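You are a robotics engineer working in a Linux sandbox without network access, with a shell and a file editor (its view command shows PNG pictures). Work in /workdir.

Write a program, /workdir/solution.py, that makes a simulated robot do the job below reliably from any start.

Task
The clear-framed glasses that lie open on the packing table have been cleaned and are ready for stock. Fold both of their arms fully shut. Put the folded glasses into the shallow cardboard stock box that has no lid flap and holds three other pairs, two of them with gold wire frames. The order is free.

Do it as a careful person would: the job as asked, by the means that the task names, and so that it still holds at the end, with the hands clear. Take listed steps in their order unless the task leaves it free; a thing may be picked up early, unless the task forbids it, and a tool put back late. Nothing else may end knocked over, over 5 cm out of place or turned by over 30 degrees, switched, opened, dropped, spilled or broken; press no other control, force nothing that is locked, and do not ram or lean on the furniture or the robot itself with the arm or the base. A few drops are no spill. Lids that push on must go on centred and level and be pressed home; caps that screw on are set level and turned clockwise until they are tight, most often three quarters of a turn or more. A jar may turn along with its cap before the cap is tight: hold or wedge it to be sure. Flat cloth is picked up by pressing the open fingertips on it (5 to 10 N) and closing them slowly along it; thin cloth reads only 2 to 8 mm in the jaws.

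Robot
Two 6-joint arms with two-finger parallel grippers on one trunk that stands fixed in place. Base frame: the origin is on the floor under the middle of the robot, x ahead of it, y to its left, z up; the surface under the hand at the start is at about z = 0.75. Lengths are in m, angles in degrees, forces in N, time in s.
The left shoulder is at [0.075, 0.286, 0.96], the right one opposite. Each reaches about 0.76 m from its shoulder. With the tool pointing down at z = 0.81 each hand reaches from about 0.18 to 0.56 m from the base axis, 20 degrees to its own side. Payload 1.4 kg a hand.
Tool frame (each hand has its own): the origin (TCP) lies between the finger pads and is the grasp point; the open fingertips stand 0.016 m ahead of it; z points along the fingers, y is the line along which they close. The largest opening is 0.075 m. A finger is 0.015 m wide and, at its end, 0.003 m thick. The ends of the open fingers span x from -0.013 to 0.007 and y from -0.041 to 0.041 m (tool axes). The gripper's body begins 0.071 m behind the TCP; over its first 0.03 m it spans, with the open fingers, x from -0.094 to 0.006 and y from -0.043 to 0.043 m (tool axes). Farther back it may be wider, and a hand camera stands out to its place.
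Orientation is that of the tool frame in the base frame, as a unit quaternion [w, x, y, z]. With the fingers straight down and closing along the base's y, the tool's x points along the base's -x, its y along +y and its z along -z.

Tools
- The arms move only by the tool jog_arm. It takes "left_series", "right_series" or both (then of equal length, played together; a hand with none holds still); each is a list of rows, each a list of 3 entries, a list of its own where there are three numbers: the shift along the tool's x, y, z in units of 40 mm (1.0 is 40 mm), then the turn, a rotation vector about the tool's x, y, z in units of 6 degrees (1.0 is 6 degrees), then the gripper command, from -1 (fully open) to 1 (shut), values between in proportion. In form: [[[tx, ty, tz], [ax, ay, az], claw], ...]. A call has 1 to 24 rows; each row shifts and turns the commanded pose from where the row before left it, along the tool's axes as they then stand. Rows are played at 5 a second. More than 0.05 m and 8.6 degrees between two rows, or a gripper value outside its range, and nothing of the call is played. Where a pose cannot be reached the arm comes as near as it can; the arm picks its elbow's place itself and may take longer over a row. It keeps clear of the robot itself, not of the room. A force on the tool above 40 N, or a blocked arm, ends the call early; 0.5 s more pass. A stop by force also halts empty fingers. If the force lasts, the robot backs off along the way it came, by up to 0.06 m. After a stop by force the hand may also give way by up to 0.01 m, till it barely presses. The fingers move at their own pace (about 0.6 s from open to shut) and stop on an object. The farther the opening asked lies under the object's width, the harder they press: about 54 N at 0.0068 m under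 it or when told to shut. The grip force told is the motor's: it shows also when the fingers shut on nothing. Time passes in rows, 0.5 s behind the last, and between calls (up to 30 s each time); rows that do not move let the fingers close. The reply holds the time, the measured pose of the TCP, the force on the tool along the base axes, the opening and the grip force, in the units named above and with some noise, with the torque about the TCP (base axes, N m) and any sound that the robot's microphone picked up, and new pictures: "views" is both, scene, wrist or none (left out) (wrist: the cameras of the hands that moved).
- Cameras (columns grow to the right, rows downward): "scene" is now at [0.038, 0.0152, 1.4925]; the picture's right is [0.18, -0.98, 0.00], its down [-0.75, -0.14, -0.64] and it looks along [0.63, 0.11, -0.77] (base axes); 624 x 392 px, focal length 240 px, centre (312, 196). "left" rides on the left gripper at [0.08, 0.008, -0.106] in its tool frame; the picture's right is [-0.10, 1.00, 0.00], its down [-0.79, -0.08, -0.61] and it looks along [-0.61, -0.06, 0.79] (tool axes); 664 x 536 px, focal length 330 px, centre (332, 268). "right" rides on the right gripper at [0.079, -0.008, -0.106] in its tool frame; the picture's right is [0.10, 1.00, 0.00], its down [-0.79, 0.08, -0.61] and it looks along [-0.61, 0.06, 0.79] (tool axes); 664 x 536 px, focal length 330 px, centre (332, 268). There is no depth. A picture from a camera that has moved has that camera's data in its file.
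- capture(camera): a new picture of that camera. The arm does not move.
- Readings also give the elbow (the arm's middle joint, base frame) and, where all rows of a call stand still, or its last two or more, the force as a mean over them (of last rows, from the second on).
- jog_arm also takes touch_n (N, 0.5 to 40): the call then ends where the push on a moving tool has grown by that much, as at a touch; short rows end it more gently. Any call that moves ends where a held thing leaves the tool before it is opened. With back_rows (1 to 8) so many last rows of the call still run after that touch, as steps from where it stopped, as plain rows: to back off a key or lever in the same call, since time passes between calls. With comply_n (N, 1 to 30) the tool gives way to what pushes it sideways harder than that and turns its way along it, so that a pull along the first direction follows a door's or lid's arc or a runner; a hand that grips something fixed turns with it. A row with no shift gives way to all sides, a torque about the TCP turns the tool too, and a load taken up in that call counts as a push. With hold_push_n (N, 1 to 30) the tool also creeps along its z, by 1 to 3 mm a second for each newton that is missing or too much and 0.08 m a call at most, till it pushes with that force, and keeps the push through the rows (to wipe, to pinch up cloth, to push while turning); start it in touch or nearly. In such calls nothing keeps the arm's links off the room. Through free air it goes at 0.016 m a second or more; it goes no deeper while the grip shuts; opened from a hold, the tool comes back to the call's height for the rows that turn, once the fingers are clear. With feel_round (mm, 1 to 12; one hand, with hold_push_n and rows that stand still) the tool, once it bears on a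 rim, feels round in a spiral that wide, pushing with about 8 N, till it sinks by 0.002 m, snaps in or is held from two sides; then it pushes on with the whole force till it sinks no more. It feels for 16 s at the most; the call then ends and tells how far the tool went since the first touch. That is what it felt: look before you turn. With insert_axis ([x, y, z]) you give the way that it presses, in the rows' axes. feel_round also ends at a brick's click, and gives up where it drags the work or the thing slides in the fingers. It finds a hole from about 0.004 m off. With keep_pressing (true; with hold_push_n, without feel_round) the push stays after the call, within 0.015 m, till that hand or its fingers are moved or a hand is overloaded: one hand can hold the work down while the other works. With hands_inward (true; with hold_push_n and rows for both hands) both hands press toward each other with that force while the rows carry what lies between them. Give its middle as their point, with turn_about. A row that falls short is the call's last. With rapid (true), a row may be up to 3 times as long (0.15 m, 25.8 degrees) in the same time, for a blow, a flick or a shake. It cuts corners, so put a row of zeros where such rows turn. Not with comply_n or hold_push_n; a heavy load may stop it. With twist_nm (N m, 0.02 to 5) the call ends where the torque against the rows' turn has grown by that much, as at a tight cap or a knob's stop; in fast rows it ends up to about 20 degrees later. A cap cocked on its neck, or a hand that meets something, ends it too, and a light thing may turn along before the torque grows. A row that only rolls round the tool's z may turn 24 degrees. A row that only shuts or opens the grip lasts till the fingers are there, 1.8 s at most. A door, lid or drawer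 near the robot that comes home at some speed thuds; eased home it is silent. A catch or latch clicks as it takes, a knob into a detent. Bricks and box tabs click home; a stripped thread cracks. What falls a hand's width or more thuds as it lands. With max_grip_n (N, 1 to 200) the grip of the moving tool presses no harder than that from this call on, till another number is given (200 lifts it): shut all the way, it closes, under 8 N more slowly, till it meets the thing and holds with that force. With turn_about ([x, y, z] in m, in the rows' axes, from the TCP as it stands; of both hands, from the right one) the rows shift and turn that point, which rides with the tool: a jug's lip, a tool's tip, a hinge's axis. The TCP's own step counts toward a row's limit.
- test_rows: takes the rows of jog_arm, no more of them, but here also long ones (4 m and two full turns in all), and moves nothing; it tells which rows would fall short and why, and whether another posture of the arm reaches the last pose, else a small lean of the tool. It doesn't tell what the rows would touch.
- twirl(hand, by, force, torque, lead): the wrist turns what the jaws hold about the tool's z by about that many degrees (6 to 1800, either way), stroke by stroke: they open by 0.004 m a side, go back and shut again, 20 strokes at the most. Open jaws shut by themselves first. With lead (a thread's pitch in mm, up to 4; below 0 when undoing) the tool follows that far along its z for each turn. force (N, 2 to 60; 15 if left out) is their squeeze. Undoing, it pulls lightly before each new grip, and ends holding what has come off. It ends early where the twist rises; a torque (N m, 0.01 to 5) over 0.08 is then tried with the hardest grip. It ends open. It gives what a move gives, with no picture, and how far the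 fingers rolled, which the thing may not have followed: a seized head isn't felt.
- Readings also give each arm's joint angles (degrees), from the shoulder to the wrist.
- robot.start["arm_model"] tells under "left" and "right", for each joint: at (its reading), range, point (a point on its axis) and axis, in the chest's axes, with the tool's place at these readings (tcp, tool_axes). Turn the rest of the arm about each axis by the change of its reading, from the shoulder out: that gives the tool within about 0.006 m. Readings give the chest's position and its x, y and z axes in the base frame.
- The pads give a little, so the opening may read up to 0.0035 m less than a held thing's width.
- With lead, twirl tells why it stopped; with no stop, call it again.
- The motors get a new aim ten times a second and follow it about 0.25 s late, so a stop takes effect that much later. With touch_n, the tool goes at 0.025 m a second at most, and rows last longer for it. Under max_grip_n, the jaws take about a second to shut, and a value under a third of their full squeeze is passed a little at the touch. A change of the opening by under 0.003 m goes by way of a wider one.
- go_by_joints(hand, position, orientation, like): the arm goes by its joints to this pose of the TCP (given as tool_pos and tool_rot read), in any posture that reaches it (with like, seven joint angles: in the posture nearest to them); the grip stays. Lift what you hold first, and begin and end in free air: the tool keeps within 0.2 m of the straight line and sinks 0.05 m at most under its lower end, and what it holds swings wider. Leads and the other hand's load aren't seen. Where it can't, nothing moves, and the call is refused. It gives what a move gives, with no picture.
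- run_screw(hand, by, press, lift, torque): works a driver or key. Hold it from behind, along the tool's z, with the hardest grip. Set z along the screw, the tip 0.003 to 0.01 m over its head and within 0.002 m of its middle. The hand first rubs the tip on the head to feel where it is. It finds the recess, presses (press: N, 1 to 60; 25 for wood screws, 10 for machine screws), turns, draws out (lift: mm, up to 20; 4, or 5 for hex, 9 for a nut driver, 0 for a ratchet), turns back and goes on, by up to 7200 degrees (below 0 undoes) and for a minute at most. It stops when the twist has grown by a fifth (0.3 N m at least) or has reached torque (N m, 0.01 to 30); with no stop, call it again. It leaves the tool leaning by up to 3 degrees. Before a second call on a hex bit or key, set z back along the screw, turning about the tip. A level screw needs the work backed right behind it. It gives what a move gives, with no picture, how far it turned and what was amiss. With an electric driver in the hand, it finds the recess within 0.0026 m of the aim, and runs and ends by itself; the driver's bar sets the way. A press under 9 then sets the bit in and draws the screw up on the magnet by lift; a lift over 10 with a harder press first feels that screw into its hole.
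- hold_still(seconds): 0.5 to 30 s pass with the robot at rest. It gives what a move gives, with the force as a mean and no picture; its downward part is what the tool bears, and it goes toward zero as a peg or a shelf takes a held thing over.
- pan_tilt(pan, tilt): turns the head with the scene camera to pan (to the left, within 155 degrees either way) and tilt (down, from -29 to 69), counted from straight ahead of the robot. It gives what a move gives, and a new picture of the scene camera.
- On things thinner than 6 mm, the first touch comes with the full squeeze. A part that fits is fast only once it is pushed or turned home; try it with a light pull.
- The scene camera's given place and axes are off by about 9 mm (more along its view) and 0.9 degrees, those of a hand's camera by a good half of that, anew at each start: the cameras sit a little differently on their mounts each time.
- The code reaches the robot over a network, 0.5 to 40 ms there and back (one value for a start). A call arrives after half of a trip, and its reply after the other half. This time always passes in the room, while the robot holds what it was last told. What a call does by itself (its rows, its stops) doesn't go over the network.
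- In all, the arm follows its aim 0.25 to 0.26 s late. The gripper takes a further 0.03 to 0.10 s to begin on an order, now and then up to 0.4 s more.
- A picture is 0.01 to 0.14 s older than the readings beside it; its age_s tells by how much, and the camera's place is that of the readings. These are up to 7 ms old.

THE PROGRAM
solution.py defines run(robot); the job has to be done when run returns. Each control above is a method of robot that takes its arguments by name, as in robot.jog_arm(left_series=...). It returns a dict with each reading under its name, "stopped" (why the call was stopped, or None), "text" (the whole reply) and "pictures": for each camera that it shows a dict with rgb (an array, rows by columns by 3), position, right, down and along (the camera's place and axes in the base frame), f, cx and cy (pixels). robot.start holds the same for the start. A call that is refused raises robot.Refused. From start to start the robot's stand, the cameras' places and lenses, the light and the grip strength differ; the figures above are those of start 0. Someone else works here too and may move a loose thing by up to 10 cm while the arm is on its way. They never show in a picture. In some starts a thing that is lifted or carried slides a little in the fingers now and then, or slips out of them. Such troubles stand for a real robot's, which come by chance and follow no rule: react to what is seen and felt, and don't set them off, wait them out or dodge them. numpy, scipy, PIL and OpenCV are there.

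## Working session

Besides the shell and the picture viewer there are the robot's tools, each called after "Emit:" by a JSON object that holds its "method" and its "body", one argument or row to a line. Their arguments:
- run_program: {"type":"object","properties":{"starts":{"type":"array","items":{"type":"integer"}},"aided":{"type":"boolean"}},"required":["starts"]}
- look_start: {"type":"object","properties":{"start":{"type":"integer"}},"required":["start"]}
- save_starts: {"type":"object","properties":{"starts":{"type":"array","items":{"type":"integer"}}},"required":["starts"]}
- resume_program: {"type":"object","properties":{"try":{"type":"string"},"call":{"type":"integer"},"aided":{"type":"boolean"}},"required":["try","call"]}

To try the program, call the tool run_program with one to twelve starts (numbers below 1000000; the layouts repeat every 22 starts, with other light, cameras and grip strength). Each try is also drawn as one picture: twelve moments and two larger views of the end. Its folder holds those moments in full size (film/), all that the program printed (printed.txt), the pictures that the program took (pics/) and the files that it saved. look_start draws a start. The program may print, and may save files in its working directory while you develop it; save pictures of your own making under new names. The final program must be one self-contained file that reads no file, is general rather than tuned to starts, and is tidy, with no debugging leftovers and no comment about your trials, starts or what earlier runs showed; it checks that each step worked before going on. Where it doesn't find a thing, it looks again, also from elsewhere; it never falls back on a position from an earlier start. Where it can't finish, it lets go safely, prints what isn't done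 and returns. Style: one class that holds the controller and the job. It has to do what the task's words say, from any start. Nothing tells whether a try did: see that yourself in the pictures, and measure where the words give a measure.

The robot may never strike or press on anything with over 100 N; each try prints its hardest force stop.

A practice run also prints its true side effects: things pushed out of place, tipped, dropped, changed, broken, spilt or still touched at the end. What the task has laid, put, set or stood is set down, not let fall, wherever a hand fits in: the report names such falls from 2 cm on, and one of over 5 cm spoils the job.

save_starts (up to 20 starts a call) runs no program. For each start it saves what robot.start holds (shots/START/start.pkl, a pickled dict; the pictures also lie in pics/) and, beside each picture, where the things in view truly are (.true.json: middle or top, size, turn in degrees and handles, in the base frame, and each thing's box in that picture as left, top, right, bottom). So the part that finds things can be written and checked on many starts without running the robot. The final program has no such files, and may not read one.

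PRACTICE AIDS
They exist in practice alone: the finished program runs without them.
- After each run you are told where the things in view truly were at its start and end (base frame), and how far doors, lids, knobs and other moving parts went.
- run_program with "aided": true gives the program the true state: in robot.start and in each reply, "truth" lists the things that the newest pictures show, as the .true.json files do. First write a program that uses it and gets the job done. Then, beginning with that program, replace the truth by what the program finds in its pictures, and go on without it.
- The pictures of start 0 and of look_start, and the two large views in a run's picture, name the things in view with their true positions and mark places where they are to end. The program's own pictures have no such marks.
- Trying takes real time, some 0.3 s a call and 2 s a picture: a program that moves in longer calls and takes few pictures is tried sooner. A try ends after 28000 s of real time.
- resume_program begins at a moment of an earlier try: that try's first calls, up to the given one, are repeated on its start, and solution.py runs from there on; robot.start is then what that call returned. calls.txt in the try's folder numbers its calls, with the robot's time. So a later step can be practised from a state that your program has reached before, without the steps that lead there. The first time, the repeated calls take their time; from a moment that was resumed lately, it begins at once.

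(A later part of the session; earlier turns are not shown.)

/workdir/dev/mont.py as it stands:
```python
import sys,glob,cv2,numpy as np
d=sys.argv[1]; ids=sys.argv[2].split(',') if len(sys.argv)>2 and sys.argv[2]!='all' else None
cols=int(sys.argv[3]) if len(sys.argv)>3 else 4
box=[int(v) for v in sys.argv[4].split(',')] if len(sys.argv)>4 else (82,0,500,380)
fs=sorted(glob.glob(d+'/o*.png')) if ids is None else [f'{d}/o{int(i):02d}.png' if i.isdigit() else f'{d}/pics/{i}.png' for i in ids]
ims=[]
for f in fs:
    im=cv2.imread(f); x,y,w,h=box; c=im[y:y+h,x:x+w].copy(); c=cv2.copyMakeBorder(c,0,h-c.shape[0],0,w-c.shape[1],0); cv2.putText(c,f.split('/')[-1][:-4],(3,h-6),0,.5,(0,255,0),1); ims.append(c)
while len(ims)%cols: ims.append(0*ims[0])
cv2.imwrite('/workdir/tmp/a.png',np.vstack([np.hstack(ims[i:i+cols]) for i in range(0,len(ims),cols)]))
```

```bash
cd /workdir && ls && wc -l src/*.py dev/*.py && cat src/a_head.py
```

```text
dev
pics
runs
shots
solution.py
src
start0
tmp
   150 src/a_head.py
   238 src/b_vision.py
   184 src/c_arms.py
   209 src/d_job.py
    48 dev/base.py
   395 dev/core.py
   395 dev/core_v1.py
    64 dev/dbg.py
    28 dev/e1.py
     7 dev/e2.py
    26 dev/e3.py
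    14 dev/e4.py
    53 dev/e5.py
    68 dev/e6.py
    17 dev/e7.py
    17 dev/e8.py
    84 dev/fitmodel.py
    52 dev/kin.py
    15 dev/mock.py
    10 dev/mont.py
    26 dev/t1.py
  2100 total
"""Fold the clear-framed glasses and put them into the open stock box."""
import itertools
from collections import namedtuple

import cv2
import numpy as np
from scipy.ndimage import map_coordinates
from scipy.optimize import least_squares
from scipy.spatial.transform import Rotation

HANDS = ("left", "right")
SIDE_OF = {"left": 1, "right": -1}
TABLE_Z = 0.75
UP = np.array([0.0, 0.0, 1.0])
JAW_SPAN = 0.075
GRIP_FORCE = 15
JOINTS = [0, 1, 3, 4, 5, 6]
TIP = np.array([0.001, 0.0, 0.016])     # the fingertips in the tool frame
FINGER_EDGE = 0.007                     # tool x of the fingers' straight edge

# Hand cameras: place and axes (right, down, along) in the left tool's frame; the right one is its mirror image.
CAMERA_PLACE = np.array([0.0795, 0.0077, -0.106])
CAMERA_AXES = np.array([[-0.097, 0.995, 0.0], [-0.787, -0.077, -0.612], [-0.609, -0.060, 0.791]])
# The open fingers in the left hand's picture: each apex in the tool frame, and the outline below it in pixels.
FINGER_APEX = np.array([[0.0065, -0.0391, 0.016], [0.0065, 0.0391, 0.016]])
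FINGER_OUTLINE = (
    [(-32, 40), (-24, 30), (-17, 20), (-9.7, 10), (-3.2, 1), (0, 0), (3.4, 1.3), (6.3, 10), (9.2, 20), (10, 30)],
    [(-4.4, 30), (-5.2, 20), (-4.5, 10), (-3.8, 1.3), (0, 0), (2.7, 1), (10.2, 10), (18.7, 20), (27, 30), (37, 40)])

# The glasses' own frame: origin between the hinges, x from the left hinge to the right one,
# y back along the open arms, z along the hinge pins toward the lower edge of the lenses.
HINGE_X = 0.0673
SIDES = np.array([-1, 1])
SHUT = np.array([85.0, 88.0])
RIM = 1e-3 * np.array([
    [59.5, -6.4, 12.7], [56.8, -6.7, 21.9], [51.3, -7.3, 29.5], [43.4, -8.0, 34.1], [34.5, -8.7, 35.7],
    [25.6, -9.2, 34.4], [17.8, -9.6, 29.4], [12.7, -9.7, 21.7], [9.6, -9.8, 12.7], [9.9, -9.8, 2.5],
    [16.4, -9.6, -5.5], [26.1, -9.2, -7.7], [34.5, -8.7, -7.5], [43.1, -8.1, -8.1], [52.7, -7.2, -5.5],
    [58.8, -6.5, 2.6], [59.5, -6.4, 12.7]])
BRIDGE = 1e-3 * np.array([[-6, -10.7, 3.7], [-2, -10.7, 2.8], [2, -10.7, 2.8], [6, -10.7, 3.7]])
END_PIECE = 1e-3 * np.array([[61.5, -6.2, 0.5], [65.5, -5.2, 0.2], [67.0, -2.5, 0]])
TEMPLE = 1e-3 * np.array([[0.5, 6, 0], [0.3, 69, 0], [-0.1, 81, 0.2], [-0.7, 93, 2.7], [-1.1, 105, 8.0],
                          [-1.4, 117, 16.0], [-1.6, 128, 25.5]])

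# The box's own frame: origin on the table under its middle, x along its length.
BOX_HALF = np.array([0.125, 0.083])
BOX_HEIGHT = 0.058
BOX_WALL = 0.006
STOCK_HEIGHT = 0.027                    # the pairs that lie in it reach this high

Pose = namedtuple("Pose", "p R")
Camera = namedtuple("Camera", "rgb p R f centre tool opening")
Sighting = namedtuple("Sighting", "pose folds support score")


class Trouble(Exception):
    """A step could not be done."""


def turn(axis, degrees):
    return Rotation.from_rotvec(np.radians(degrees) * np.asarray(axis, float)).as_matrix()


def heading(degrees):
    return np.array([np.cos(np.radians(degrees)), np.sin(np.radians(degrees)), 0.0])


def azimuth(vector):
    return float(np.degrees(np.arctan2(vector[1], vector[0])))


def wrap(degrees):
    return (degrees + 180.0) % 360.0 - 180.0


def rotvec(R):
    return Rotation.from_matrix(R).as_rotvec()


def pointing(yaw, lean=0.0, toward=None):
    """Tool axes with the fingers down and the camera facing `yaw`, then leant so that the tips point `toward`."""
    toward = yaw if toward is None else toward
    return turn(heading(toward - 90), lean) @ turn(UP, yaw) @ np.diag([-1.0, 1.0, -1.0])


def apply(pose, points):
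    return np.asarray(points) @ pose.R.T + pose.p


def compose(a, b):
    return Pose(apply(a, b.p), a.R @ b.R)


def inverse(pose):
    return Pose(-pose.R.T @ pose.p, pose.R.T)


def shifted(pose, by):
    return Pose(pose.p + by, pose.R)


def level(pose):
    """The pose brought down on the table, with only its yaw kept."""
    return Pose(np.r_[pose.p[:2], TABLE_Z], turn(UP, azimuth(pose.R[:, 0])))


def resample(line, count):
    """Evenly spaced points on a polyline, and its direction at each."""
    line = np.asarray(line, float)
    run_ = np.r_[0, np.cumsum(np.linalg.norm(np.diff(line, axis=0), axis=1))]
    at = (np.arange(2 * count + 1) / (2 * count)) * run_[-1]
    dense = np.stack([np.interp(at, run_, column) for column in line.T], axis=1)
    along = dense[2::2] - dense[:-2:2]
    return dense[1::2], along / np.linalg.norm(along, axis=1, keepdims=True)


def project(camera, points):
    local = (np.asarray(points) - camera.p) @ camera.R
    return camera.f * local[..., :2] / np.maximum(local[..., 2:], 0.01) + camera.centre


def back_project(camera, pixels, height):
    pixels = np.asarray(pixels, float)
    rays = np.concatenate([(pixels - camera.centre) / camera.f, np.ones(pixels.shape[:-1] + (1,))], -1) @ camera.R.T
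    return camera.p + rays * (height - camera.p[2]) / np.minimum(rays[..., 2:], -1e-3)


def sample(image, pixels, order=1):
    return map_coordinates(image, [pixels[..., 1], pixels[..., 0]], order=order)


def temple_points(points, side, fold, origin=1.0):
    """Points of an arm of the glasses, folded by so many degrees, in the glasses' frame."""
    return (np.asarray(points) @ turn(UP, fold).T + [origin * HINGE_X, 0, 0]) * [side, 1, 1]


FRONT_POINTS, FRONT_ALONG = (np.vstack(part) for part in zip(
    resample(RIM * [-1, 1, 1], 28), resample(RIM, 28), resample(BRIDGE, 3),
    resample(END_PIECE * [-1, 1, 1], 3), resample(END_PIECE, 3)))
TEMPLE_POINTS, TEMPLE_ALONG = resample(TEMPLE, 24)
PART = np.r_[np.zeros(len(FRONT_POINTS), int), np.ones(24, int), np.full(24, 2)]


def wire(folds):
    """The whole wire model: points and directions."""
    points = [temple_points(TEMPLE_POINTS, side, fold) for side, fold in zip(SIDES, folds)]
    along = [temple_points(TEMPLE_ALONG, side, fold, 0.0) for side, fold in zip(SIDES, folds)]
    return np.vstack([FRONT_POINTS] + points), np.vstack([FRONT_ALONG] + along)
```

```bash
cd /workdir && cat src/b_vision.py
```

```text
FOLD_CHOICES = np.arange(0.0, 89.0, 2.75)
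FOLDED_TEMPLES = np.array([[temple_points(TEMPLE_POINTS[1::2], side, fold) for fold in FOLD_CHOICES] for side in SIDES])


def resting(face, folds):
    """The glasses on the table at zero yaw: standing upside down (face 0), lenses up (1) or lenses down (-1)."""
    if face:
        return Pose(np.array([0, 0, 0.0075 if face > 0 else 0.0125]), turn([0, 1, 0], -4 * (face > 0)) @ turn([1, 0, 0], -85 if face > 0 else 90))
    lean = np.interp(min(folds), (0, 45, 70, 80, 85), (5.8, 7.0, 11.0, 19.0, 30.0))
    return Pose(np.array([0, 0, 0.0095 - 0.00017 * lean]), turn([1, 0, 0], -lean))


def facing(pose):
    """1 if the lenses look up, -1 if down, 0 if the glasses stand."""
    return int(np.round(-0.7 * pose.R[2, 1]))


def visible(camera, points):
    """Which points are in the picture and not behind the fingers that the camera rides on."""
    pixels = project(camera, points)
    inside = ((pixels > 2) & (pixels < np.array(camera.rgb.shape[1::-1]) - 3)).all(axis=-1)
    if camera.tool is None:
        return inside
    eye, local = apply(inverse(camera.tool), camera.p), apply(inverse(camera.tool), points)
    share = (eye[0] - FINGER_EDGE) / np.maximum(eye[0] - local[..., 0], 1e-6)
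    crossing = eye + share[..., None] * (local - eye)
    up, out = TIP[2] - crossing[..., 2], np.abs(crossing[..., 1]) - camera.opening / 2
    return inside & ~((share < 1) & (up > -0.002) & (out < 0.005 + 0.3 * up) & ((out > -0.004) | (up > 0.07)))


def pale_lines(camera, distance):
    """0..1 where something thin is paler than its surroundings, smoothed to peak along its middle."""
    scale = camera.f / distance
    grey = np.log(cv2.GaussianBlur(camera.rgb.min(axis=2).astype(np.float32), (0, 0), 0.6) + 12.0)
    size = 2 * int(round(0.007 * scale)) + 3
    rise = cv2.morphologyEx(grey, cv2.MORPH_TOPHAT, cv2.getStructuringElement(cv2.MORPH_ELLIPSE, (size, size)))
    return cv2.GaussianBlur(np.clip((rise - 0.14) / 0.3, 0, 1), (0, 0), max(0.0013 * scale, 0.5))


def line_evidence(lines, scale):
    """The pale lines made wider, and counted against clutter, for coarse searches."""
    size = 2 * int(round(0.001 * scale + 0.3)) + 1
    wide = cv2.GaussianBlur(cv2.dilate(lines, np.ones((size, size))), (0, 0), max(0.002 * scale, 0.6))
    return wide - cv2.GaussianBlur(wide, (0, 0), 0.012 * scale)


def grid(centre, half, step):
    offsets = np.arange(-half, half + step / 2, step)
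    x, y = np.meshgrid(centre[0] + offsets, centre[1] + offsets)
    return np.stack([x.ravel(), y.ravel(), np.full(x.size, centre[2])], axis=1)


def nudged(pose, change):
    """The pose shifted by the first three numbers and turned by the next three (degrees)."""
    return Pose(pose.p + change[:3], Rotation.from_rotvec(np.radians(change[3:6])).as_matrix() @ pose.R)


def picture_normals(camera, points, along):
    at = project(camera, points)
    tangent = project(camera, points + 1e-3 * along) - at
    return at, tangent[:, ::-1] * [-1, 1] / (np.linalg.norm(tangent, axis=1, keepdims=True) + 1e-9)


def pull(pixels, x, target, normal, usable, noise):
    """Robust steps on the unit-free unknowns x that bring pixels(x) onto their targets along the normals."""
    for _ in range(3):
        now = pixels(x)
        miss = ((now - target) * normal).sum(axis=1)
        slope = np.stack([((pixels(x + 0.01 * e) - now) * normal).sum(axis=1) / 0.01 for e in np.eye(len(x))], axis=1)
        weight = usable / (noise ** 2 + miss ** 2) / 4
        x = x - np.linalg.solve(slope.T @ (weight[:, None] * slope) + np.eye(len(x)), slope.T @ (weight * miss) + x)
    return x


def fit_glasses(camera, lines, pose, folds, spread, reaches=(7, 5, 3.5, 2.5, 2)):
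    """Pull the wire model onto the pale lines. `spread` is the doubt in place (m), axes and folds (degrees)."""
    doubt = np.repeat(spread, (3, 3, 2))
    scale = camera.f / np.linalg.norm(pose.p - camera.p)

    def model(x):
        return nudged(pose, x * doubt), np.clip(folds + (x * doubt)[6:], -5, SHUT + 3)

    def pixels(x):
        moved, angles = model(x)
        return project(camera, apply(moved, wire(angles)[0]))

    x = np.zeros(8)
    for reach in reaches:
        moved, angles = model(x)
        points, along = wire(angles)
        points = apply(moved, points)
        at, normal = picture_normals(camera, points, along @ moved.R.T)
        steps = np.linspace(-1, 1, 41) * max(reach * 1e-3 * scale, 1.5)
        profile = sample(lines, at[:, None] + normal[:, None] * steps[:, None])
        peak = (profile[:, 1:-1] >= profile[:, :-2]) & (profile[:, 1:-1] > profile[:, 2:]) & (profile[:, 1:-1] > 0.3)
        offset = steps[1:-1][np.where(peak, np.abs(steps[1:-1]), np.inf).argmin(axis=1)]
        shown = visible(camera, points)
        close = (np.linalg.norm(at[:, None] - at, axis=2) < 0.0048 * scale) & shown
        merged = (close & (np.linalg.norm(points[:, None] - points, axis=2) > 0.009)).any(axis=1)
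        usable = shown * peak.any(axis=1) * np.where(merged, 0.1, 1.0)
        x = pull(pixels, x, at + normal * offset[:, None], normal, usable, max(0.00025 * reach * scale, 0.4))
    moved, angles = model(x)
    shown = visible(camera, apply(moved, wire(angles)[0]))
    on_line = sample(lines, pixels(x)) > 0.4
    support = [(on_line & shown)[PART == part].sum() / max(shown[PART == part].sum(), least)
               for part, least in enumerate((20, 5, 5))]
    covered = np.unique(np.round(pixels(x)[on_line & shown] / (0.004 * scale)), axis=0)
    return Sighting(moved, angles, np.array(support), len(covered) - 0.5 * (shown & ~on_line).sum())


def match_glasses(camera, trials, folds, spread):
    """The best fit of the glasses from trials of (axes, places); `folds` is what the arms are thought to be at."""
    distance = np.linalg.norm(trials[0][1].mean(axis=0) - camera.p)
    lines = pale_lines(camera, distance)
    wide = line_evidence(lines, camera.f / distance)
    doubt = np.minimum(0.02 * ((FOLD_CHOICES - folds[:, None]) / spread[2]) ** 2, 0.15 if spread[2] > 4 else 9.0)
    found = []
    for R, places in trials:
        front = sample(wide, project(camera, places[:, None] + FRONT_POINTS[::2] @ R.T), 0).mean(axis=1)
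        best = np.argsort(-front)[:50]
        arms = sample(wide, project(camera, places[best, None, None, None] + FOLDED_TEMPLES @ R.T), 0).mean(axis=3)
        score = front[best] + 0.5 * (arms - doubt).max(axis=2).sum(axis=1)
        i = score.argmax()
        found.append((score[i], Pose(places[best[i]], R), FOLD_CHOICES[(arms[i] - doubt).argmax(axis=1)]))
    found.sort(key=lambda entry: -entry[0])
    fits = [fit_glasses(camera, lines, *entry[1:], spread) for entry in found[:4]]
    best = max(fits, key=lambda fit: sample(lines, project(camera, apply(fit.pose, wire(fit.folds)[0]))).mean())
    return fit_glasses(camera, lines, best.pose, best.folds, spread, (3, 2, 2))


def trials_near(camera, pose, slack):
    """Poses within `slack` of this one, sideways and in depth as the camera sees it."""
    ray = (pose.p - camera.p) / np.linalg.norm(pose.p - camera.p)
    shifts = grid(np.zeros(3), slack, 0.002)[:, :2] @ np.linalg.svd(ray[None])[2][1:]
    return [(pose.R, pose.p[None])] + [(turn(ray, roll) @ pose.R, pose.p + depth * ray + shifts)
                                       for depth in (-slack / 2, 0, slack / 2) for roll in (-4, 0, 4)]


def trials_on_table(rest, places, yaws):
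    return [(turn(UP, yaw) @ rest.R, places + rest.p) for yaw in yaws]


def box_walls(count=14):
    """For each wall of the box: its outward direction, and points along its foot."""
    for k in range(4):
        out, side = heading(90 * k), heading(90 * k + 90)
        yield out, BOX_HALF[k % 2] * out + np.linspace(-0.9, 0.9, count)[:, None] * BOX_HALF[1 - k % 2] * side


def box_distance(box, points):
    """How far outside the box's footprint these points lie."""
    return np.linalg.norm(np.maximum(np.abs(apply(inverse(box), points)[..., :2]) - BOX_HALF, 0), axis=-1)


def search_box(camera, places, yaws):
    """Where an outline of the box's size has cardboard inside and none outside, as a lid flap or a neighbour would give."""
    colour = np.log(cv2.GaussianBlur(camera.rgb.astype(np.float32), (0, 0), 1.0) + 10.0)
    cardboard = np.clip((colour[..., 0] - colour[..., 2] - 0.25) / 0.2, 0, 1)
    found = []
    for yaw in yaws:
        R, score = turn(UP, yaw), 0.0
        for out, foot in box_walls(6):
            out, foot = R @ out, places[:, None] + foot @ R.T
            near = ((camera.p - foot) @ out > 0)[..., None]
            edge = np.where(near, foot, foot + BOX_HEIGHT * UP)
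            inner, outer = edge + 0.008 * np.where(near, UP, -out), edge + 0.008 * out
            step = sample(cardboard, project(camera, inner), 0) - sample(cardboard, project(camera, outer), 0)
            score = score + (step * visible(camera, outer)).mean(axis=1) / 4
        found += [(score[i], Pose(places[i], R)) for i in np.argsort(-score)[:1]]
    return [pose for _, pose in sorted(found, key=lambda entry: -entry[0])[:3]]


def fit_box(camera, pose, spread):
    """Pull the box's edges onto steps in brightness: the rim is paler than both its sides, a wall than the table."""
    scale = camera.f / np.linalg.norm(pose.p - camera.p)
    bright = np.log(cv2.GaussianBlur(camera.rgb[..., 0].astype(np.float32), (0, 0), max(0.0006 * scale, 0.5)) + 10.0)
    edges = []
    for out, foot in box_walls():
        edges += [(foot + BOX_HEIGHT * UP, out, -out), (foot + BOX_HEIGHT * UP - BOX_WALL * out, out, out)]
        if (apply(inverse(pose), camera.p) - foot[0]) @ out > 0.01:
            edges.append((foot, out, UP))
    points = np.vstack([line for line, _, _ in edges])
    along = np.vstack([np.tile(np.cross(UP, out), (len(line), 1)) for line, out, _ in edges])
    paler = np.vstack([np.tile(side, (len(line), 1)) for line, _, side in edges])
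    doubt, x = np.repeat(spread, 3), np.zeros(6)

    def pixels(x):
        return project(camera, apply(nudged(pose, x * doubt), points))

    for reach in (16, 10, 6, 3, 2):
        moved = nudged(pose, x * doubt)
        at, normal = picture_normals(camera, apply(moved, points), along @ moved.R.T)
        normal *= np.sign(((project(camera, apply(moved, points + 1e-3 * paler)) - at) * normal).sum(axis=1))[:, None]
        steps = np.linspace(-1, 1, 61) * max(reach * 1e-3 * scale, 1.5)
        spots, half = at[:, None] + normal[:, None] * steps[:, None], max(0.001 * scale, 0.8) * normal[:, None]
        rise = np.minimum(sample(bright, spots + half), sample(bright, spots + 2 * half)) - sample(bright, spots - half)
        best = (rise * (1 - 0.5 * (steps / steps[-1]) ** 2)).argmax(axis=1)
        shown = visible(camera, apply(moved, points))
        usable = shown & (rise[np.arange(len(at)), best] > 0.06)
        x = pull(pixels, x, at + normal * steps[best, None], normal, usable, max(0.0002 * reach * scale, 0.4))
    return nudged(pose, x * doubt), usable.sum() / max(shown.sum(), 50)


def pinching(lean, end=-1):
    """The tool's pose in the glasses' frame when it holds a rim beside the bridge, leaning along the frame."""
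    R = pointing(90 + 90 * end, lean)
    return Pose(np.array([0.014 * end, -0.0097, 0.009]) - R @ TIP, R)


def lying(face, end):
    """A frame in the middle of flat-lying glasses: z up, x from the lens at `end` toward the other one."""
    x, z = np.array([-end, 0, 0]), np.array([0, -face, 0])
    return Pose(np.array([0, -0.0087, 0.014]), np.c_[x, np.cross(z, x), z])


def clasping(lean, end, face):
    """The tool's pose in the glasses' frame when it spans the rim of one lens from above."""
    R = pointing(0, lean)
    corner = [-0.0375, 0, -0.012] if face > 0 else [-0.0365, 0, -0.005]
    return compose(lying(face, end), Pose(corner - R @ [FINGER_EDGE, 0, TIP[2]], R))


def above(grip, face, height):
    """A grip drawn back by `height` on its way in."""
    return shifted(grip, height * np.array([0, -face, 1 - abs(face)]))


def pusher(side, fold):
    """The tool's pose in the glasses' frame when the straight edge of its shut fingers touches an arm from behind."""
    R = pointing(90 - 90 * side, 58, -90)
    return Pose(temple_points([0.002, 0.072, -0.004], side, fold) - R @ [FINGER_EDGE, 0, TIP[2]], R)


# The glasses while they are folded, from the work spot; and the left tool between pushes, in their frame.
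FOLDING = Pose(np.array([0, 0, 0.024]), turn([1, 0, 0], 10))
STANDBY = Pose(np.array([0, 0.17, 0.09]), pointing(-90, 50, -90))
```

```bash
cd /workdir && cat src/c_arms.py
```

```text
class Job:
    def __init__(self, robot):
        self.robot = robot
        self.reply = robot.start
        self.aim = {hand: self.tool(hand) for hand in HANDS}
        self.opening = {hand: min(self.reply[hand + "_width"], JAW_SPAN) for hand in HANDS}
        self.holder, self.held, self.grip_width = None, None, 0.0
        self.mount = {}
        for hand, mirror in zip(HANDS, (1, -1)):
            flip = np.array([1, mirror, 1])
            axes = (CAMERA_AXES * flip).T * [mirror, 1, 1]
            self.mount[hand] = Pose(CAMERA_PLACE * flip, Rotation.from_matrix(axes).as_matrix())

    # ---------------------------------------------------------------- the arms

    def tool(self, hand):
        w, x, y, z = self.reply[hand + "_tool_rot"]
        return Pose(np.array(self.reply[hand + "_tool_pos"]), Rotation.from_quat([x, y, z, w]).as_matrix())

    def joints(self, hand):
        return np.array(self.reply[hand + "_joint angles"])[JOINTS]

    def shoulder(self, hand):
        """The point of the table plane under the arm's first joint."""
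        return np.r_[self.forward(hand, self.joints(hand))[1][0, :2], TABLE_Z]

    def forward(self, hand, joints):
        """The tool's pose at these joint angles, with each joint's point and axis."""
        arm = self.robot.start["arm_model"][hand]
        link = Pose(np.array(self.robot.start["chest position"]), np.array(self.robot.start["chest axes"]).T)
        points, axes = [], []
        for index, angle in zip(JOINTS, joints):
            point, axis = np.array(arm["point"][index]), np.array(arm["axis"][index])
            points.append(apply(link, point))
            axes.append(link.R @ axis)
            R = turn(axis, angle - arm["at"][index])
            link = compose(link, Pose(point - R @ point, R))
        return compose(link, Pose(np.array(arm["tcp"]), np.array(arm["tool_axes"]).T)), np.array(points), np.array(axes)

    def solve(self, hand, pose, joints=None, margin=3.0):
        """Joint angles that give this pose and keep a margin to the limits, or None."""
        limits = np.array(self.robot.start["arm_model"][hand]["range"])[JOINTS] + [margin, -margin]
        limits[2, 0] = max(limits[2, 0], 19.0 + margin)
        if joints is None:
            joints = np.array(self.robot.start["arm_model"][hand]["at"])[JOINTS] * [0, 1, 1, 0.5, 1, 0]
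        for _ in range(40):
            joints = np.clip(joints, limits[:, 0], limits[:, 1])
            now, points, axes = self.forward(hand, joints)
            miss = np.r_[pose.p - now.p, 0.2 * rotvec(pose.R @ now.R.T)]
            if np.linalg.norm(miss) < 3e-4:
                return joints
            slope = np.vstack([np.cross(axes, now.p - points).T, 0.2 * axes.T])
            step = np.degrees(slope.T @ np.linalg.solve(slope @ slope.T + 1e-4 * np.eye(6), miss))
            joints = joints + step * min(1.0, 20.0 / np.abs(step).max())
        return None

    def reaches(self, hand, *poses):
        return all(self.solve(hand, pose) is not None for pose in poses)

    @staticmethod
    def between(start, goal, step):
        spin = rotvec(goal.R @ start.R.T)
        count = int(max(np.linalg.norm(goal.p - start.p) / step, np.degrees(np.linalg.norm(spin)) / min(8, 400 * step))) + 1
        return [Pose(start.p + (goal.p - start.p) * k, Rotation.from_rotvec(spin * k).as_matrix() @ start.R)
                for k in np.arange(1, count + 1) / count]

    def plan(self, hand, waypoints, step):
        """Row-sized poses on straight lines through the waypoints, all checked for reach."""
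        path, last = [], self.aim[hand]
        for goal in waypoints:
            path += self.between(last, goal, step)
            last = goal
        joints = self.joints(hand)
        for pose in path:
            joints = self.solve(hand, pose, joints, margin=0.0)
            if joints is None:
                raise Trouble(f"the {hand} hand cannot reach {np.round(pose.p, 3)}")
        return path

    def swing(self, hand, goal, step=0.035):
        """Row-sized poses of a free move in which all joints turn evenly."""
        start, end = self.solve(hand, self.aim[hand], self.joints(hand), margin=0.0), self.solve(hand, goal)
        if end is None:
            raise Trouble(f"the {hand} hand cannot reach {np.round(goal.p, 3)}")
        start = self.joints(hand) if start is None else start
        path = [self.aim[hand]]
        for share in np.linspace(0, 1, int(np.abs(end - start).max() / 4) + 2)[1:]:
            path += self.between(path[-1], self.forward(hand, start + share * (end - start))[0], step)
        return path[1:]

    def send(self, paths, **options):
        """Play paths of poses, one per hand. Returns why the arms stopped early, or None."""
        length = max(len(path) for path in paths.values())
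        for first in range(0, length, 24):
            series = {}
            for hand, path in paths.items():
                rows = series[hand + "_series"] = []
                for index in range(first, min(first + 24, length)):
                    goal = path[min(index, len(path) - 1)]
                    step = compose(inverse(self.aim[hand]), goal)
                    claw = float(np.clip(1 - 2 * self.opening[hand] / JAW_SPAN, -1, 1))
                    rows.append([(step.p / 0.04).tolist(), (np.degrees(rotvec(step.R)) / 6).tolist(), claw])
                    self.aim[hand] = goal
            self.reply = self.robot.jog_arm(**series, **options)
            if self.reply["stopped"]:
                for hand in paths:
                    self.aim[hand] = self.tool(hand)
                return self.reply["stopped"]
        return None

    def play(self, paths):
        stopped = self.send(paths)
        if stopped:
            raise Trouble(f"a move was stopped ({stopped})")

    def move(self, hand, *waypoints, step=0.02):
        self.play({hand: self.plan(hand, waypoints, step)})

    def guide(self, hand, *waypoints, step=0.01, tolerance=0.0015):
        """An exact move, in short stretches: the command leads the soft joints by as much as they trail."""
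        path, last = [], shifted(self.aim[hand], self.tool(hand).p - self.aim[hand].p)
        for goal in waypoints:
            path += self.between(last, goal, step)
            last = goal
        stretches = [path[first:first + 3] for first in range(0, len(path), 3)]
        for count, stretch in enumerate(stretches + [[last]] * 5):
            lead = self.aim[hand].p - self.tool(hand).p
            if count >= len(stretches) and np.linalg.norm(last.p - self.tool(hand).p) < tolerance:
                return
            if np.linalg.norm(lead) > 0.035 or np.linalg.norm(self.reply[hand + "_force"]) > 25:
                break
            self.move(hand, *[shifted(pose, lead) for pose in stretch])
        if np.linalg.norm(last.p - self.tool(hand).p) > 0.005 + tolerance:
            raise Trouble(f"something holds the {hand} hand back")

    def jaws(self, hand, opening, force=200):
        self.opening[hand] = opening
        self.send({hand: [self.aim[hand]]}, max_grip_n=force)
        return self.reply[hand + "_width"]

    # ---------------------------------------------------------------- the cameras

    @staticmethod
    def camera(picture, pose=None, tool=None, opening=0.0):
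        pose = pose or Pose(np.array(picture["position"]), np.c_[picture["right"], picture["down"], picture["along"]])
        return Camera(np.asarray(picture["rgb"]), pose.p, pose.R, picture["f"],
                      np.array([picture["cx"], picture["cy"]]) - 0.5, tool, opening)

    def look(self, name):
        self.reply = self.robot.hold_still(seconds=0.5)
        picture = self.robot.capture(camera=name)["pictures"][name]
        if name == "scene":
            return self.camera(picture)
        tool = self.tool(name)
        return self.camera(picture, compose(tool, self.mount[name]), tool, self.reply[name + "_width"])

    def calibrate(self, hand, camera):
        """Correct where the camera sits on the hand from where it shows the open fingertips."""
        mirror = 1 if hand == "left" else -1
        camera = camera._replace(p=self.mount[hand].p, R=self.mount[hand].R)
        colour = np.log(cv2.GaussianBlur(camera.rgb.astype(np.float32), (0, 0), 0.7) + 10.0)
        apexes, found = FINGER_APEX * [1, mirror, 1], []
        for apex, outline in zip(apexes, FINGER_OUTLINE):
            points, along = resample(np.array(outline) * [mirror, 1], 40)
            normal = 1.5 * along[:, ::-1] * [-1, 1]
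            best = project(camera, apex)
            for half, step in ((32, 1.0), (1.5, 0.25)):
                spots = grid([*best, 0], half, step)[:, None, :2] + points
                edge = np.linalg.norm([sample(plane, spots + normal) - sample(plane, spots - normal)
                                       for plane in colour.transpose(2, 0, 1)], axis=0)
                score = np.sqrt(edge).mean(axis=1)
                best = (spots - points)[score.argmax(), 0]
            if (edge[score.argmax()] > 0.15).mean() < 0.7:
                return False
            found.append(best)

        def mounted(x):
            return camera._replace(p=camera.p + 1e-3 * x[:3], R=camera.R @ turn(UP, x[3]))

        fit = least_squares(lambda x: (project(mounted(x), apexes) - found).ravel(), np.zeros(4)).x
        if np.linalg.norm(fit[:3]) > 18 or abs(fit[3]) > 3:
            return False
        self.mount[hand] = Pose(mounted(fit).p, mounted(fit).R)
        return True
```

```bash
cd /workdir && cat src/d_job.py dev/dbg.py dev/e7.py dev/mock.py dev/m.sh
```

```text
    def note(self, camera, seen, tag):
        pass

    def park(self, *hands):
        """Take the hands up and aside, out of the scene camera's way."""
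        self.play({hand: self.swing(hand, Pose(np.array([0.36, 0.40 * SIDE_OF[hand], 1.12]), pointing(15, 62)))
                   for hand in hands})

    def prepare(self):
        """Park the hands and calibrate their cameras, trying other backgrounds where the fingers do not stand out."""
        self.opening = dict.fromkeys(HANDS, JAW_SPAN)
        self.park(*HANDS)
        for hand in HANDS:
            for yaw, lean in ((15, 62), (30, 75), (0, 50), (-10, 80), (45, 60)):
                pose = Pose(self.aim[hand].p, pointing(yaw * SIDE_OF[hand] if yaw != 15 else yaw, lean))
                if self.reaches(hand, pose):
                    self.play({hand: self.swing(hand, pose)})
                    if self.calibrate(hand, self.look(hand)):
                        break
        self.park(*HANDS)

    # ---------------------------------------------------------------- finding things

    def survey(self, pan, tilt):
        """Look over the table with the head camera. Returns its picture, the box, and the glasses if they lie outside it."""
        self.robot.pan_tilt(pan=pan, tilt=tilt)
        camera = self.look("scene")
        places = grid([0.6, 0.1, TABLE_Z], 0.32, 0.008)
        box, support = max((fit_box(camera, pose, (0.003, 1.0)) for pose in search_box(camera, places, range(-135, 45, 6))),
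                           key=lambda fit: fit[1])
        self.note(camera, (box, support), "scene box")
        if support < 0.6:
            raise Trouble("the stock box is not to be seen")
        box = level(box)
        places = grid([0.52, 0.0, TABLE_Z], 0.4, 0.005)
        near = np.min([np.linalg.norm(places - self.shoulder(hand), axis=1) for hand in HANDS], axis=0) < 0.72
        places = places[near & (places[:, 0] > 0.25) & (box_distance(box, places) > 0.005)]
        sightings = []
        for face, folds in ((0, np.zeros(2)), (0, SHUT), (1, SHUT), (-1, SHUT)):
            trials = trials_on_table(resting(face, folds), places, range(0, 360, 8))
            sightings.append(match_glasses(camera, trials, folds, (0.003, 3.0, 20.0 if face == 0 else 4.0)))
            self.note(camera, sightings[-1], "scene")
        glasses = max(sightings, key=lambda seen: seen.score)
        return camera, box, glasses if glasses.support[0] > 0.7 else None

    def track(self, hand, glasses, slack, spread):
        """Look for the glasses near where they are thought to be."""
        camera = self.look(hand)
        seen = match_glasses(camera, trials_near(camera, glasses.pose, slack), glasses.folds, spread)
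        self.note(camera, seen, hand)
        if seen.support[0] < 0.6:
            raise Trouble(f"the {hand} camera has lost the glasses")
        return seen

    def track_box(self, box, slack):
        camera = self.look("left")
        places = grid([*box.p[:2], TABLE_Z], slack, 0.005)
        starts = [box] + search_box(camera, places, azimuth(box.R[:, 0]) + np.arange(-20, 21, 5))
        box, support = max((fit_box(camera, pose, (0.015, 3.0)) for pose in starts), key=lambda fit: fit[1])
        self.note(camera, (box, support), "left box")
        if support < 0.5:
            raise Trouble("the left camera has lost the box")
        return box

    def free_spots(self, camera, box, near):
        """Places of bare table in easy reach of both hands and clear of the box, the nearest first.
        Each is turned so that open arms would point at the left shoulder."""
        colour = cv2.medianBlur(camera.rgb, 9).astype(np.float32)
        bare = ((colour.max(axis=2) < 140) & (np.ptp(colour, axis=2) < 0.3 * colour.max(axis=2) + 4)).astype(np.float32)
        spots = []
        for reach in (0.5, 0.525, 0.55):
            for bearing in range(-64, -30, 3):
                spot = Pose(self.shoulder("left") + reach * heading(bearing), turn(UP, bearing + 90))
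                room = apply(spot, grid([0, 0.02, 0], 0.08, 0.02))
                clutter = 1 - sample(bare, project(camera, room), 0).mean()
                crowding = max(0.0, 0.12 - box_distance(box, apply(spot, grid([0, 0.07, 0], 0.08, 0.02))).min())
                spots.append((np.linalg.norm(spot.p - near) + clutter + 5 * crowding, spot))
        return [spot for _, spot in sorted(spots, key=lambda entry: entry[0])]

    # ---------------------------------------------------------------- holding the glasses

    def take(self, hand, glasses, grip):
        """Come down on the glasses under the hand's camera and grip them as `grip` says."""
        face = facing(glasses.pose)
        self.opening[hand] = 0.068 if face else 0.03
        self.play({hand: self.swing(hand, compose(glasses.pose, above(grip, face, 0.09)))})
        camera = self.look(hand)
        rest = resting(face, glasses.folds)
        yaws = azimuth(glasses.pose.R[:, 0]) + np.arange(-16, 17, 4)
        trials = trials_on_table(rest, grid([*glasses.pose.p[:2], TABLE_Z], 0.06, 0.003), yaws)
        glasses = match_glasses(camera, trials, glasses.folds, (0.012, 5.0, 4.0 if face else 8.0))
        self.note(camera, glasses, hand)
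        if glasses.support[0] < 0.7:
            raise Trouble("the glasses are not where they were")
        for height, spread in ((0.055, 0.012), (0.022, 0.005), (0.004, 0.003)):
            self.guide(hand, compose(glasses.pose, above(grip, face, height)))
            glasses = self.track(hand, glasses, 0.012, (spread, 500 * spread, 4.0))
        self.guide(hand, compose(glasses.pose, grip))
        self.holder, self.held = hand, glasses._replace(pose=inverse(grip))
        self.grip_width = 0.044 if face else 0.004
        self.jaws(hand, 0.0, GRIP_FORCE)
        self.carry(shifted(self.check_hold().pose, 0.014 * UP))
        return self.check_hold()

    def check_hold(self, folds=None, doubt=3.0):
        """Make sure that the glasses are in the fingers, and follow them if they have slid. Returns them as seen."""
        hand = self.holder
        expected = self.held._replace(pose=compose(self.tool(hand), self.held.pose))
        if not 0.35 * self.grip_width < self.reply[hand + "_width"] < self.grip_width + 0.008:
            raise Trouble(f"the glasses are not in the {hand} hand")
        seen = self.track(hand, expected._replace(folds=expected.folds if folds is None else folds), 0.012, (0.003, 3.0, doubt))
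        pose = compose(inverse(self.tool(hand)), seen.pose)
        slid = np.linalg.norm(apply(pose, FRONT_POINTS) - apply(self.held.pose, FRONT_POINTS), axis=1).max() > 0.005
        self.held = seen._replace(pose=pose if slid else self.held.pose)
        return self.held._replace(pose=compose(self.tool(hand), self.held.pose))

    def carry(self, *poses, step=0.015):
        self.guide(self.holder, *[compose(pose, inverse(self.held.pose)) for pose in poses], step=step, tolerance=0.002)

    def put_down(self, pose):
        """Lower the held glasses to this pose, let go and draw the fingers back."""
        hand = self.holder
        self.carry(shifted(pose, 0.015 * UP))
        self.check_hold()
        self.carry(pose, step=0.006)
        self.jaws(hand, self.reply[hand + "_width"] + 0.016, GRIP_FORCE)
        self.holder = None
        back = UP if self.grip_width > 0.02 else -self.aim[hand].R[:, 2]
        self.move(hand, shifted(self.aim[hand], 0.05 * back), shifted(self.aim[hand], 0.05 * back + 0.04 * UP), step=0.012)

    # ---------------------------------------------------------------- folding

    def fold_arm(self, side):
        """Push one arm shut with the left fingertips while the right hand holds the frame."""
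        k = (side + 1) // 2
        glasses = self.check_hold()
        at = glasses.folds[k] - 18
        self.move("left", compose(glasses.pose, STANDBY), compose(glasses.pose, shifted(pusher(side, at), [0, 0.04, 0.06])), step=0.03)
        glasses = self.track("left", glasses, 0.036, (0.012, 5.0, 3.0))
        for height in (0.045, 0.0):
            self.guide("left", compose(glasses.pose, shifted(pusher(side, at), [0, 0, height])))
            glasses = self.track("left", glasses, 0.012, (0.008, 4.0, 3.0))
        lag = 0.0
        for goal in (40, 70, SHUT[k] - 4, SHUT[k] + 2, SHUT[k] + 3):
            if goal < self.held.folds[k] + 2 or self.held.folds[k] > SHUT[k] - 2.5:
                continue
            aim = goal + lag
            self.guide("left", *[compose(glasses.pose, pusher(side, fold)) for fold in np.r_[np.arange(at, aim, 7)[1:], aim]])
            at, folds = aim, self.held.folds.copy()
            folds[k] = min(goal, SHUT[k])
            folds = self.check_hold(folds, 8.0).folds
            lag = np.clip(at - folds[k], -5, 8)
            if at - folds[k] > 20:
                raise Trouble("the fingers have missed an arm of the glasses")
        self.move("left", *[compose(glasses.pose, shifted(pusher(side, at), away)) for away in ([0, 0.025, 0], [0, 0.07, 0.04])], step=0.015)

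    def fold(self, spot):
        """Fold the right arm, which lies under the other, and then the left one."""
        self.carry(compose(spot, FOLDING))
        self.opening["left"] = 0.0
        self.play({"left": self.swing("left", compose(compose(spot, FOLDING), STANDBY))})
        for side in (1, -1, 1, -1):
            if self.check_hold(doubt=6.0).folds[(side + 1) // 2] < SHUT[(side + 1) // 2] - 4:
                self.fold_arm(side)
        self.move("left", shifted(self.aim["left"], spot.R @ [0, 0.04, 0.04]))
        self.park("left")
        if (self.check_hold(doubt=6.0).folds < SHUT - 4).any():
            raise Trouble("the arms of the glasses are not fully shut")

    def lay_flat(self, spot):
        """Lay the held, folded glasses on their arms, tilted so far back that they settle with the lenses up."""
        yaw = azimuth(spot.p - self.shoulder("right")) + 90
        pose = compose(Pose(spot.p, turn(UP, yaw)), Pose(np.array([0, 0, 0.012]), turn([1, 0, 0], -60)))
        self.play({"right": self.swing("right", compose(shifted(pose, 0.025 * UP), inverse(self.held.pose)), 0.02)})
        self.put_down(pose)
        self.park("right")

    # ---------------------------------------------------------------- stowing

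    def berth(self, box, face, end):
        """Where the glasses go: lengthwise on the two nearest pairs, over their lenses, where they tip none of them."""
        along, across = np.sign(apply(inverse(box), self.shoulder("left"))[:2])
        thickness = 0.02 if face > 0 else 0.004
        frame = Pose(np.array([0.038 * along, 0.028 * across, STOCK_HEIGHT + thickness + 0.005]), turn(UP, 90 + 90 * along))
        return compose(compose(box, frame), inverse(lying(face, end)))

    def stow(self, glasses, box):
        face = facing(glasses.pose)
        for lean, end in itertools.product((32, 42, 50, 20), (1, -1)):
            grip = clasping(lean, end, face)
            poses = [compose(pose, above(grip, face, height))
                     for pose in (glasses.pose, self.berth(box, face, end)) for height in (0, 0.09)]
            if self.reaches("left", *poses):
                break
        else:
            raise Trouble("the left hand cannot bring the glasses from where they lie to the box")
        glasses = self.take("left", glasses, grip)
        over = shifted(self.berth(box, face, end), 0.07 * UP)
        self.carry(Pose(np.r_[glasses.pose.p[:2], over.p[2]], glasses.pose.R))
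        self.check_hold()
        box = self.track_box(box, 0.13)
        for height, slack in ((0.07, 0.13), (0.045, 0.02)):
            self.carry(shifted(self.berth(box, face, end), height * UP))
            self.check_hold()
            box = self.track_box(box, slack)
        self.put_down(self.berth(box, face, end))
        self.track("left", glasses._replace(pose=self.berth(box, face, end)), 0.02, (0.012, 6.0, 4.0))
        self.park("left")


import pickle, traceback
np.set_printoptions(precision=4, suppress=True, linewidth=170)


class Dev(Job):
    verbose = True
    def __init__(self, robot):
        super().__init__(robot)
        self.n = 0; self.truth = robot.start.get("truth")
        cap = robot.capture
        class R:
            def __getattr__(_, k): return getattr(robot, k)
            def capture(_, **kw):
                o = cap(**kw); self.truth = o.get("truth"); return o
        self.robot = R()

    def look(self, name):
        cam = super().look(name); self.n += 1
        c = (*cam[:5], None if cam.tool is None else tuple(cam.tool), cam.opening)
        pickle.dump((name, c, {k: v for k, v in self.reply.items() if k != "pictures"}, self.truth), open(f"v{self.n:02d}.pkl", "wb"))
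        return cam

    def tr(self):
        if not self.truth: return ""
        g = [t for t in self.truth if t["name"] == "clear glasses"]
        out = [f"G{t['centre']} y{t['yaw']} t{t['tilt']}" for t in g]
        for n in ("left temple arm", "right temple arm"):
            c = [t for t in self.truth if t["name"] == n and g and 0.06 < np.linalg.norm(np.array(t["pivot"]) - g[0]["centre"]) < 0.075]
            if c: out.append(f"{n[0]}={c[0]['now']}")
        return " ".join(out)

    def draw(self, cam, pts, tag):
        im = cam.rgb[:, :, ::-1].copy()
        for u, v in zip(project(cam, pts), visible(cam, pts)):
            cv2.circle(im, tuple(np.round(np.clip(u, -999, 999) * 8).astype(int)), 6, (0, 0, 255) if v else (255, 100, 0), -1, cv2.LINE_AA, 3)
        cv2.putText(im, f"{self.n} {tag}", (5, 20), 0, .6, (0, 255, 255), 2)
        cv2.imwrite(f"o{self.n:02d}.png", im)

    def calibrate(self, hand, cam):
        ok = super().calibrate(hand, cam); self.say(f"[{self.n}] calib {hand} {ok} {self.mount[hand].p}"); return ok

    def note(self, cam, s, tag):
        if len(s) == 2:
            self.draw(cam, apply(s[0], np.vstack([f + BOX_HEIGHT * UP - w * o for o, f in box_walls() for w in (0, BOX_WALL)])), tag)
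            tb = [t["top"] for t in self.truth or [] if t["name"] == "left stock box" and "top" in t]
            return self.say(f"[{self.n}] {tag} p{s[0].p} yaw {azimuth(s[0].R[:,0]):.1f} z{s[0].R[:,2].round(2)} sup {s[1]:.2f} | {tb}")
        self.draw(cam, apply(s.pose, wire(s.folds)[0]), tag)
        self.say(f"[{self.n}] t{self.reply['t']} {tag} p{s.pose.p} yaw {azimuth(s.pose.R[:,0]):.1f} z{s.pose.R[:,2].round(2)} folds{s.folds.round(1)} sup{s.support.round(2)} {s.score:.0f} | {self.tr()}")

    def say(self, text):
        open("log.txt", "a").write(text + "\n")

    def state(self, h, goal=None, tag=""):
        goal = goal or self.aim[h]; t = self.tool(h)
        self.say(f"   {tag} {h} p{t.p} err{(1e3*(t.p-goal.p)).round(1)} {np.degrees(rotvec(t.R@goal.R.T)).round(1)} lead{(1e3*(self.aim[h].p-goal.p)).round(0)} F{self.reply[h+'_force']} w{self.reply[h+'_width']} g{self.reply[h+'_grasp_force']} {self.reply['stopped'] or ''}")

    def guide(self, hand, *w, **k):
        try: super().guide(hand, *w, **k)
        finally: self.state(hand, w[-1])

    def jaws(self, hand, *a, **k):
        r = super().jaws(hand, *a, **k); self.state(hand, tag="jaws"); return r


def run(robot):
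    j = Dev(robot)
    try: go(j)
    except Exception: j.say(traceback.format_exc()); print(traceback.format_exc()[-600:])

def go(j):
    j.prepare()
    cam, box, s = j.survey(0, 54)
    spot = j.free_spots(cam, box, s.pose.p)[0]; j.say(f"spot {spot.p}")
    j.take("right", s, pinching(15))
    j.fold(spot)
    j.lay_flat(spot)
    cam, box, s = j.survey(0, 54)
    j.stow(s, box)
    j.look("scene")
import sys,pickle,glob
exec(''.join(open(f).read() for f in sorted(glob.glob('/workdir/src/*.py'))))
np.set_printoptions(precision=3,suppress=True,linewidth=170)
class _R: pass
def mock(s=0):
    r=_R(); r.start=pickle.load(open(f'/workdir/shots/{s}/start.pkl','rb')); return Job(r)
def load(run,i):
    n,c,r,t=pickle.load(open(glob.glob(f'/workdir/runs/{run}*')[0]+f'/v{i:02d}.pkl','rb'))
    if len(c)==5:
        tool=None
        if n!='scene':
            w,x,y,z=r[n+'_tool_rot']; tool=Pose(np.array(r[n+'_tool_pos']),Rotation.from_quat([x,y,z,w]).as_matrix())
        c=(*c,tool,r.get(n+'_width',0))
    elif c[5] is not None: c=(*c[:5],Pose(*c[5]),c[6])
    return Camera(*c),t
#!/bin/bash
# m.sh RUN ids [cols] [scale]
python3 /workdir/dev/mont.py $(ls -d /workdir/runs/$1* | head -1) $2 ${3:-4} 0,0,664,536 && python3 -c "
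import cv2; im=cv2.imread('/workdir/tmp/a.png'); cv2.imwrite('/workdir/tmp/a.png',cv2.resize(im,None,fx=${4:-.6},fy=${4:-.6},interpolation=cv2.INTER_AREA))"
```

```bash
cd /workdir && cat src/*.py dev/dbg.py dev/e7.py > solution.py && python3 -c "import ast;ast.parse(open('solution.py').read())" && echo ok
```

```text
ok
```

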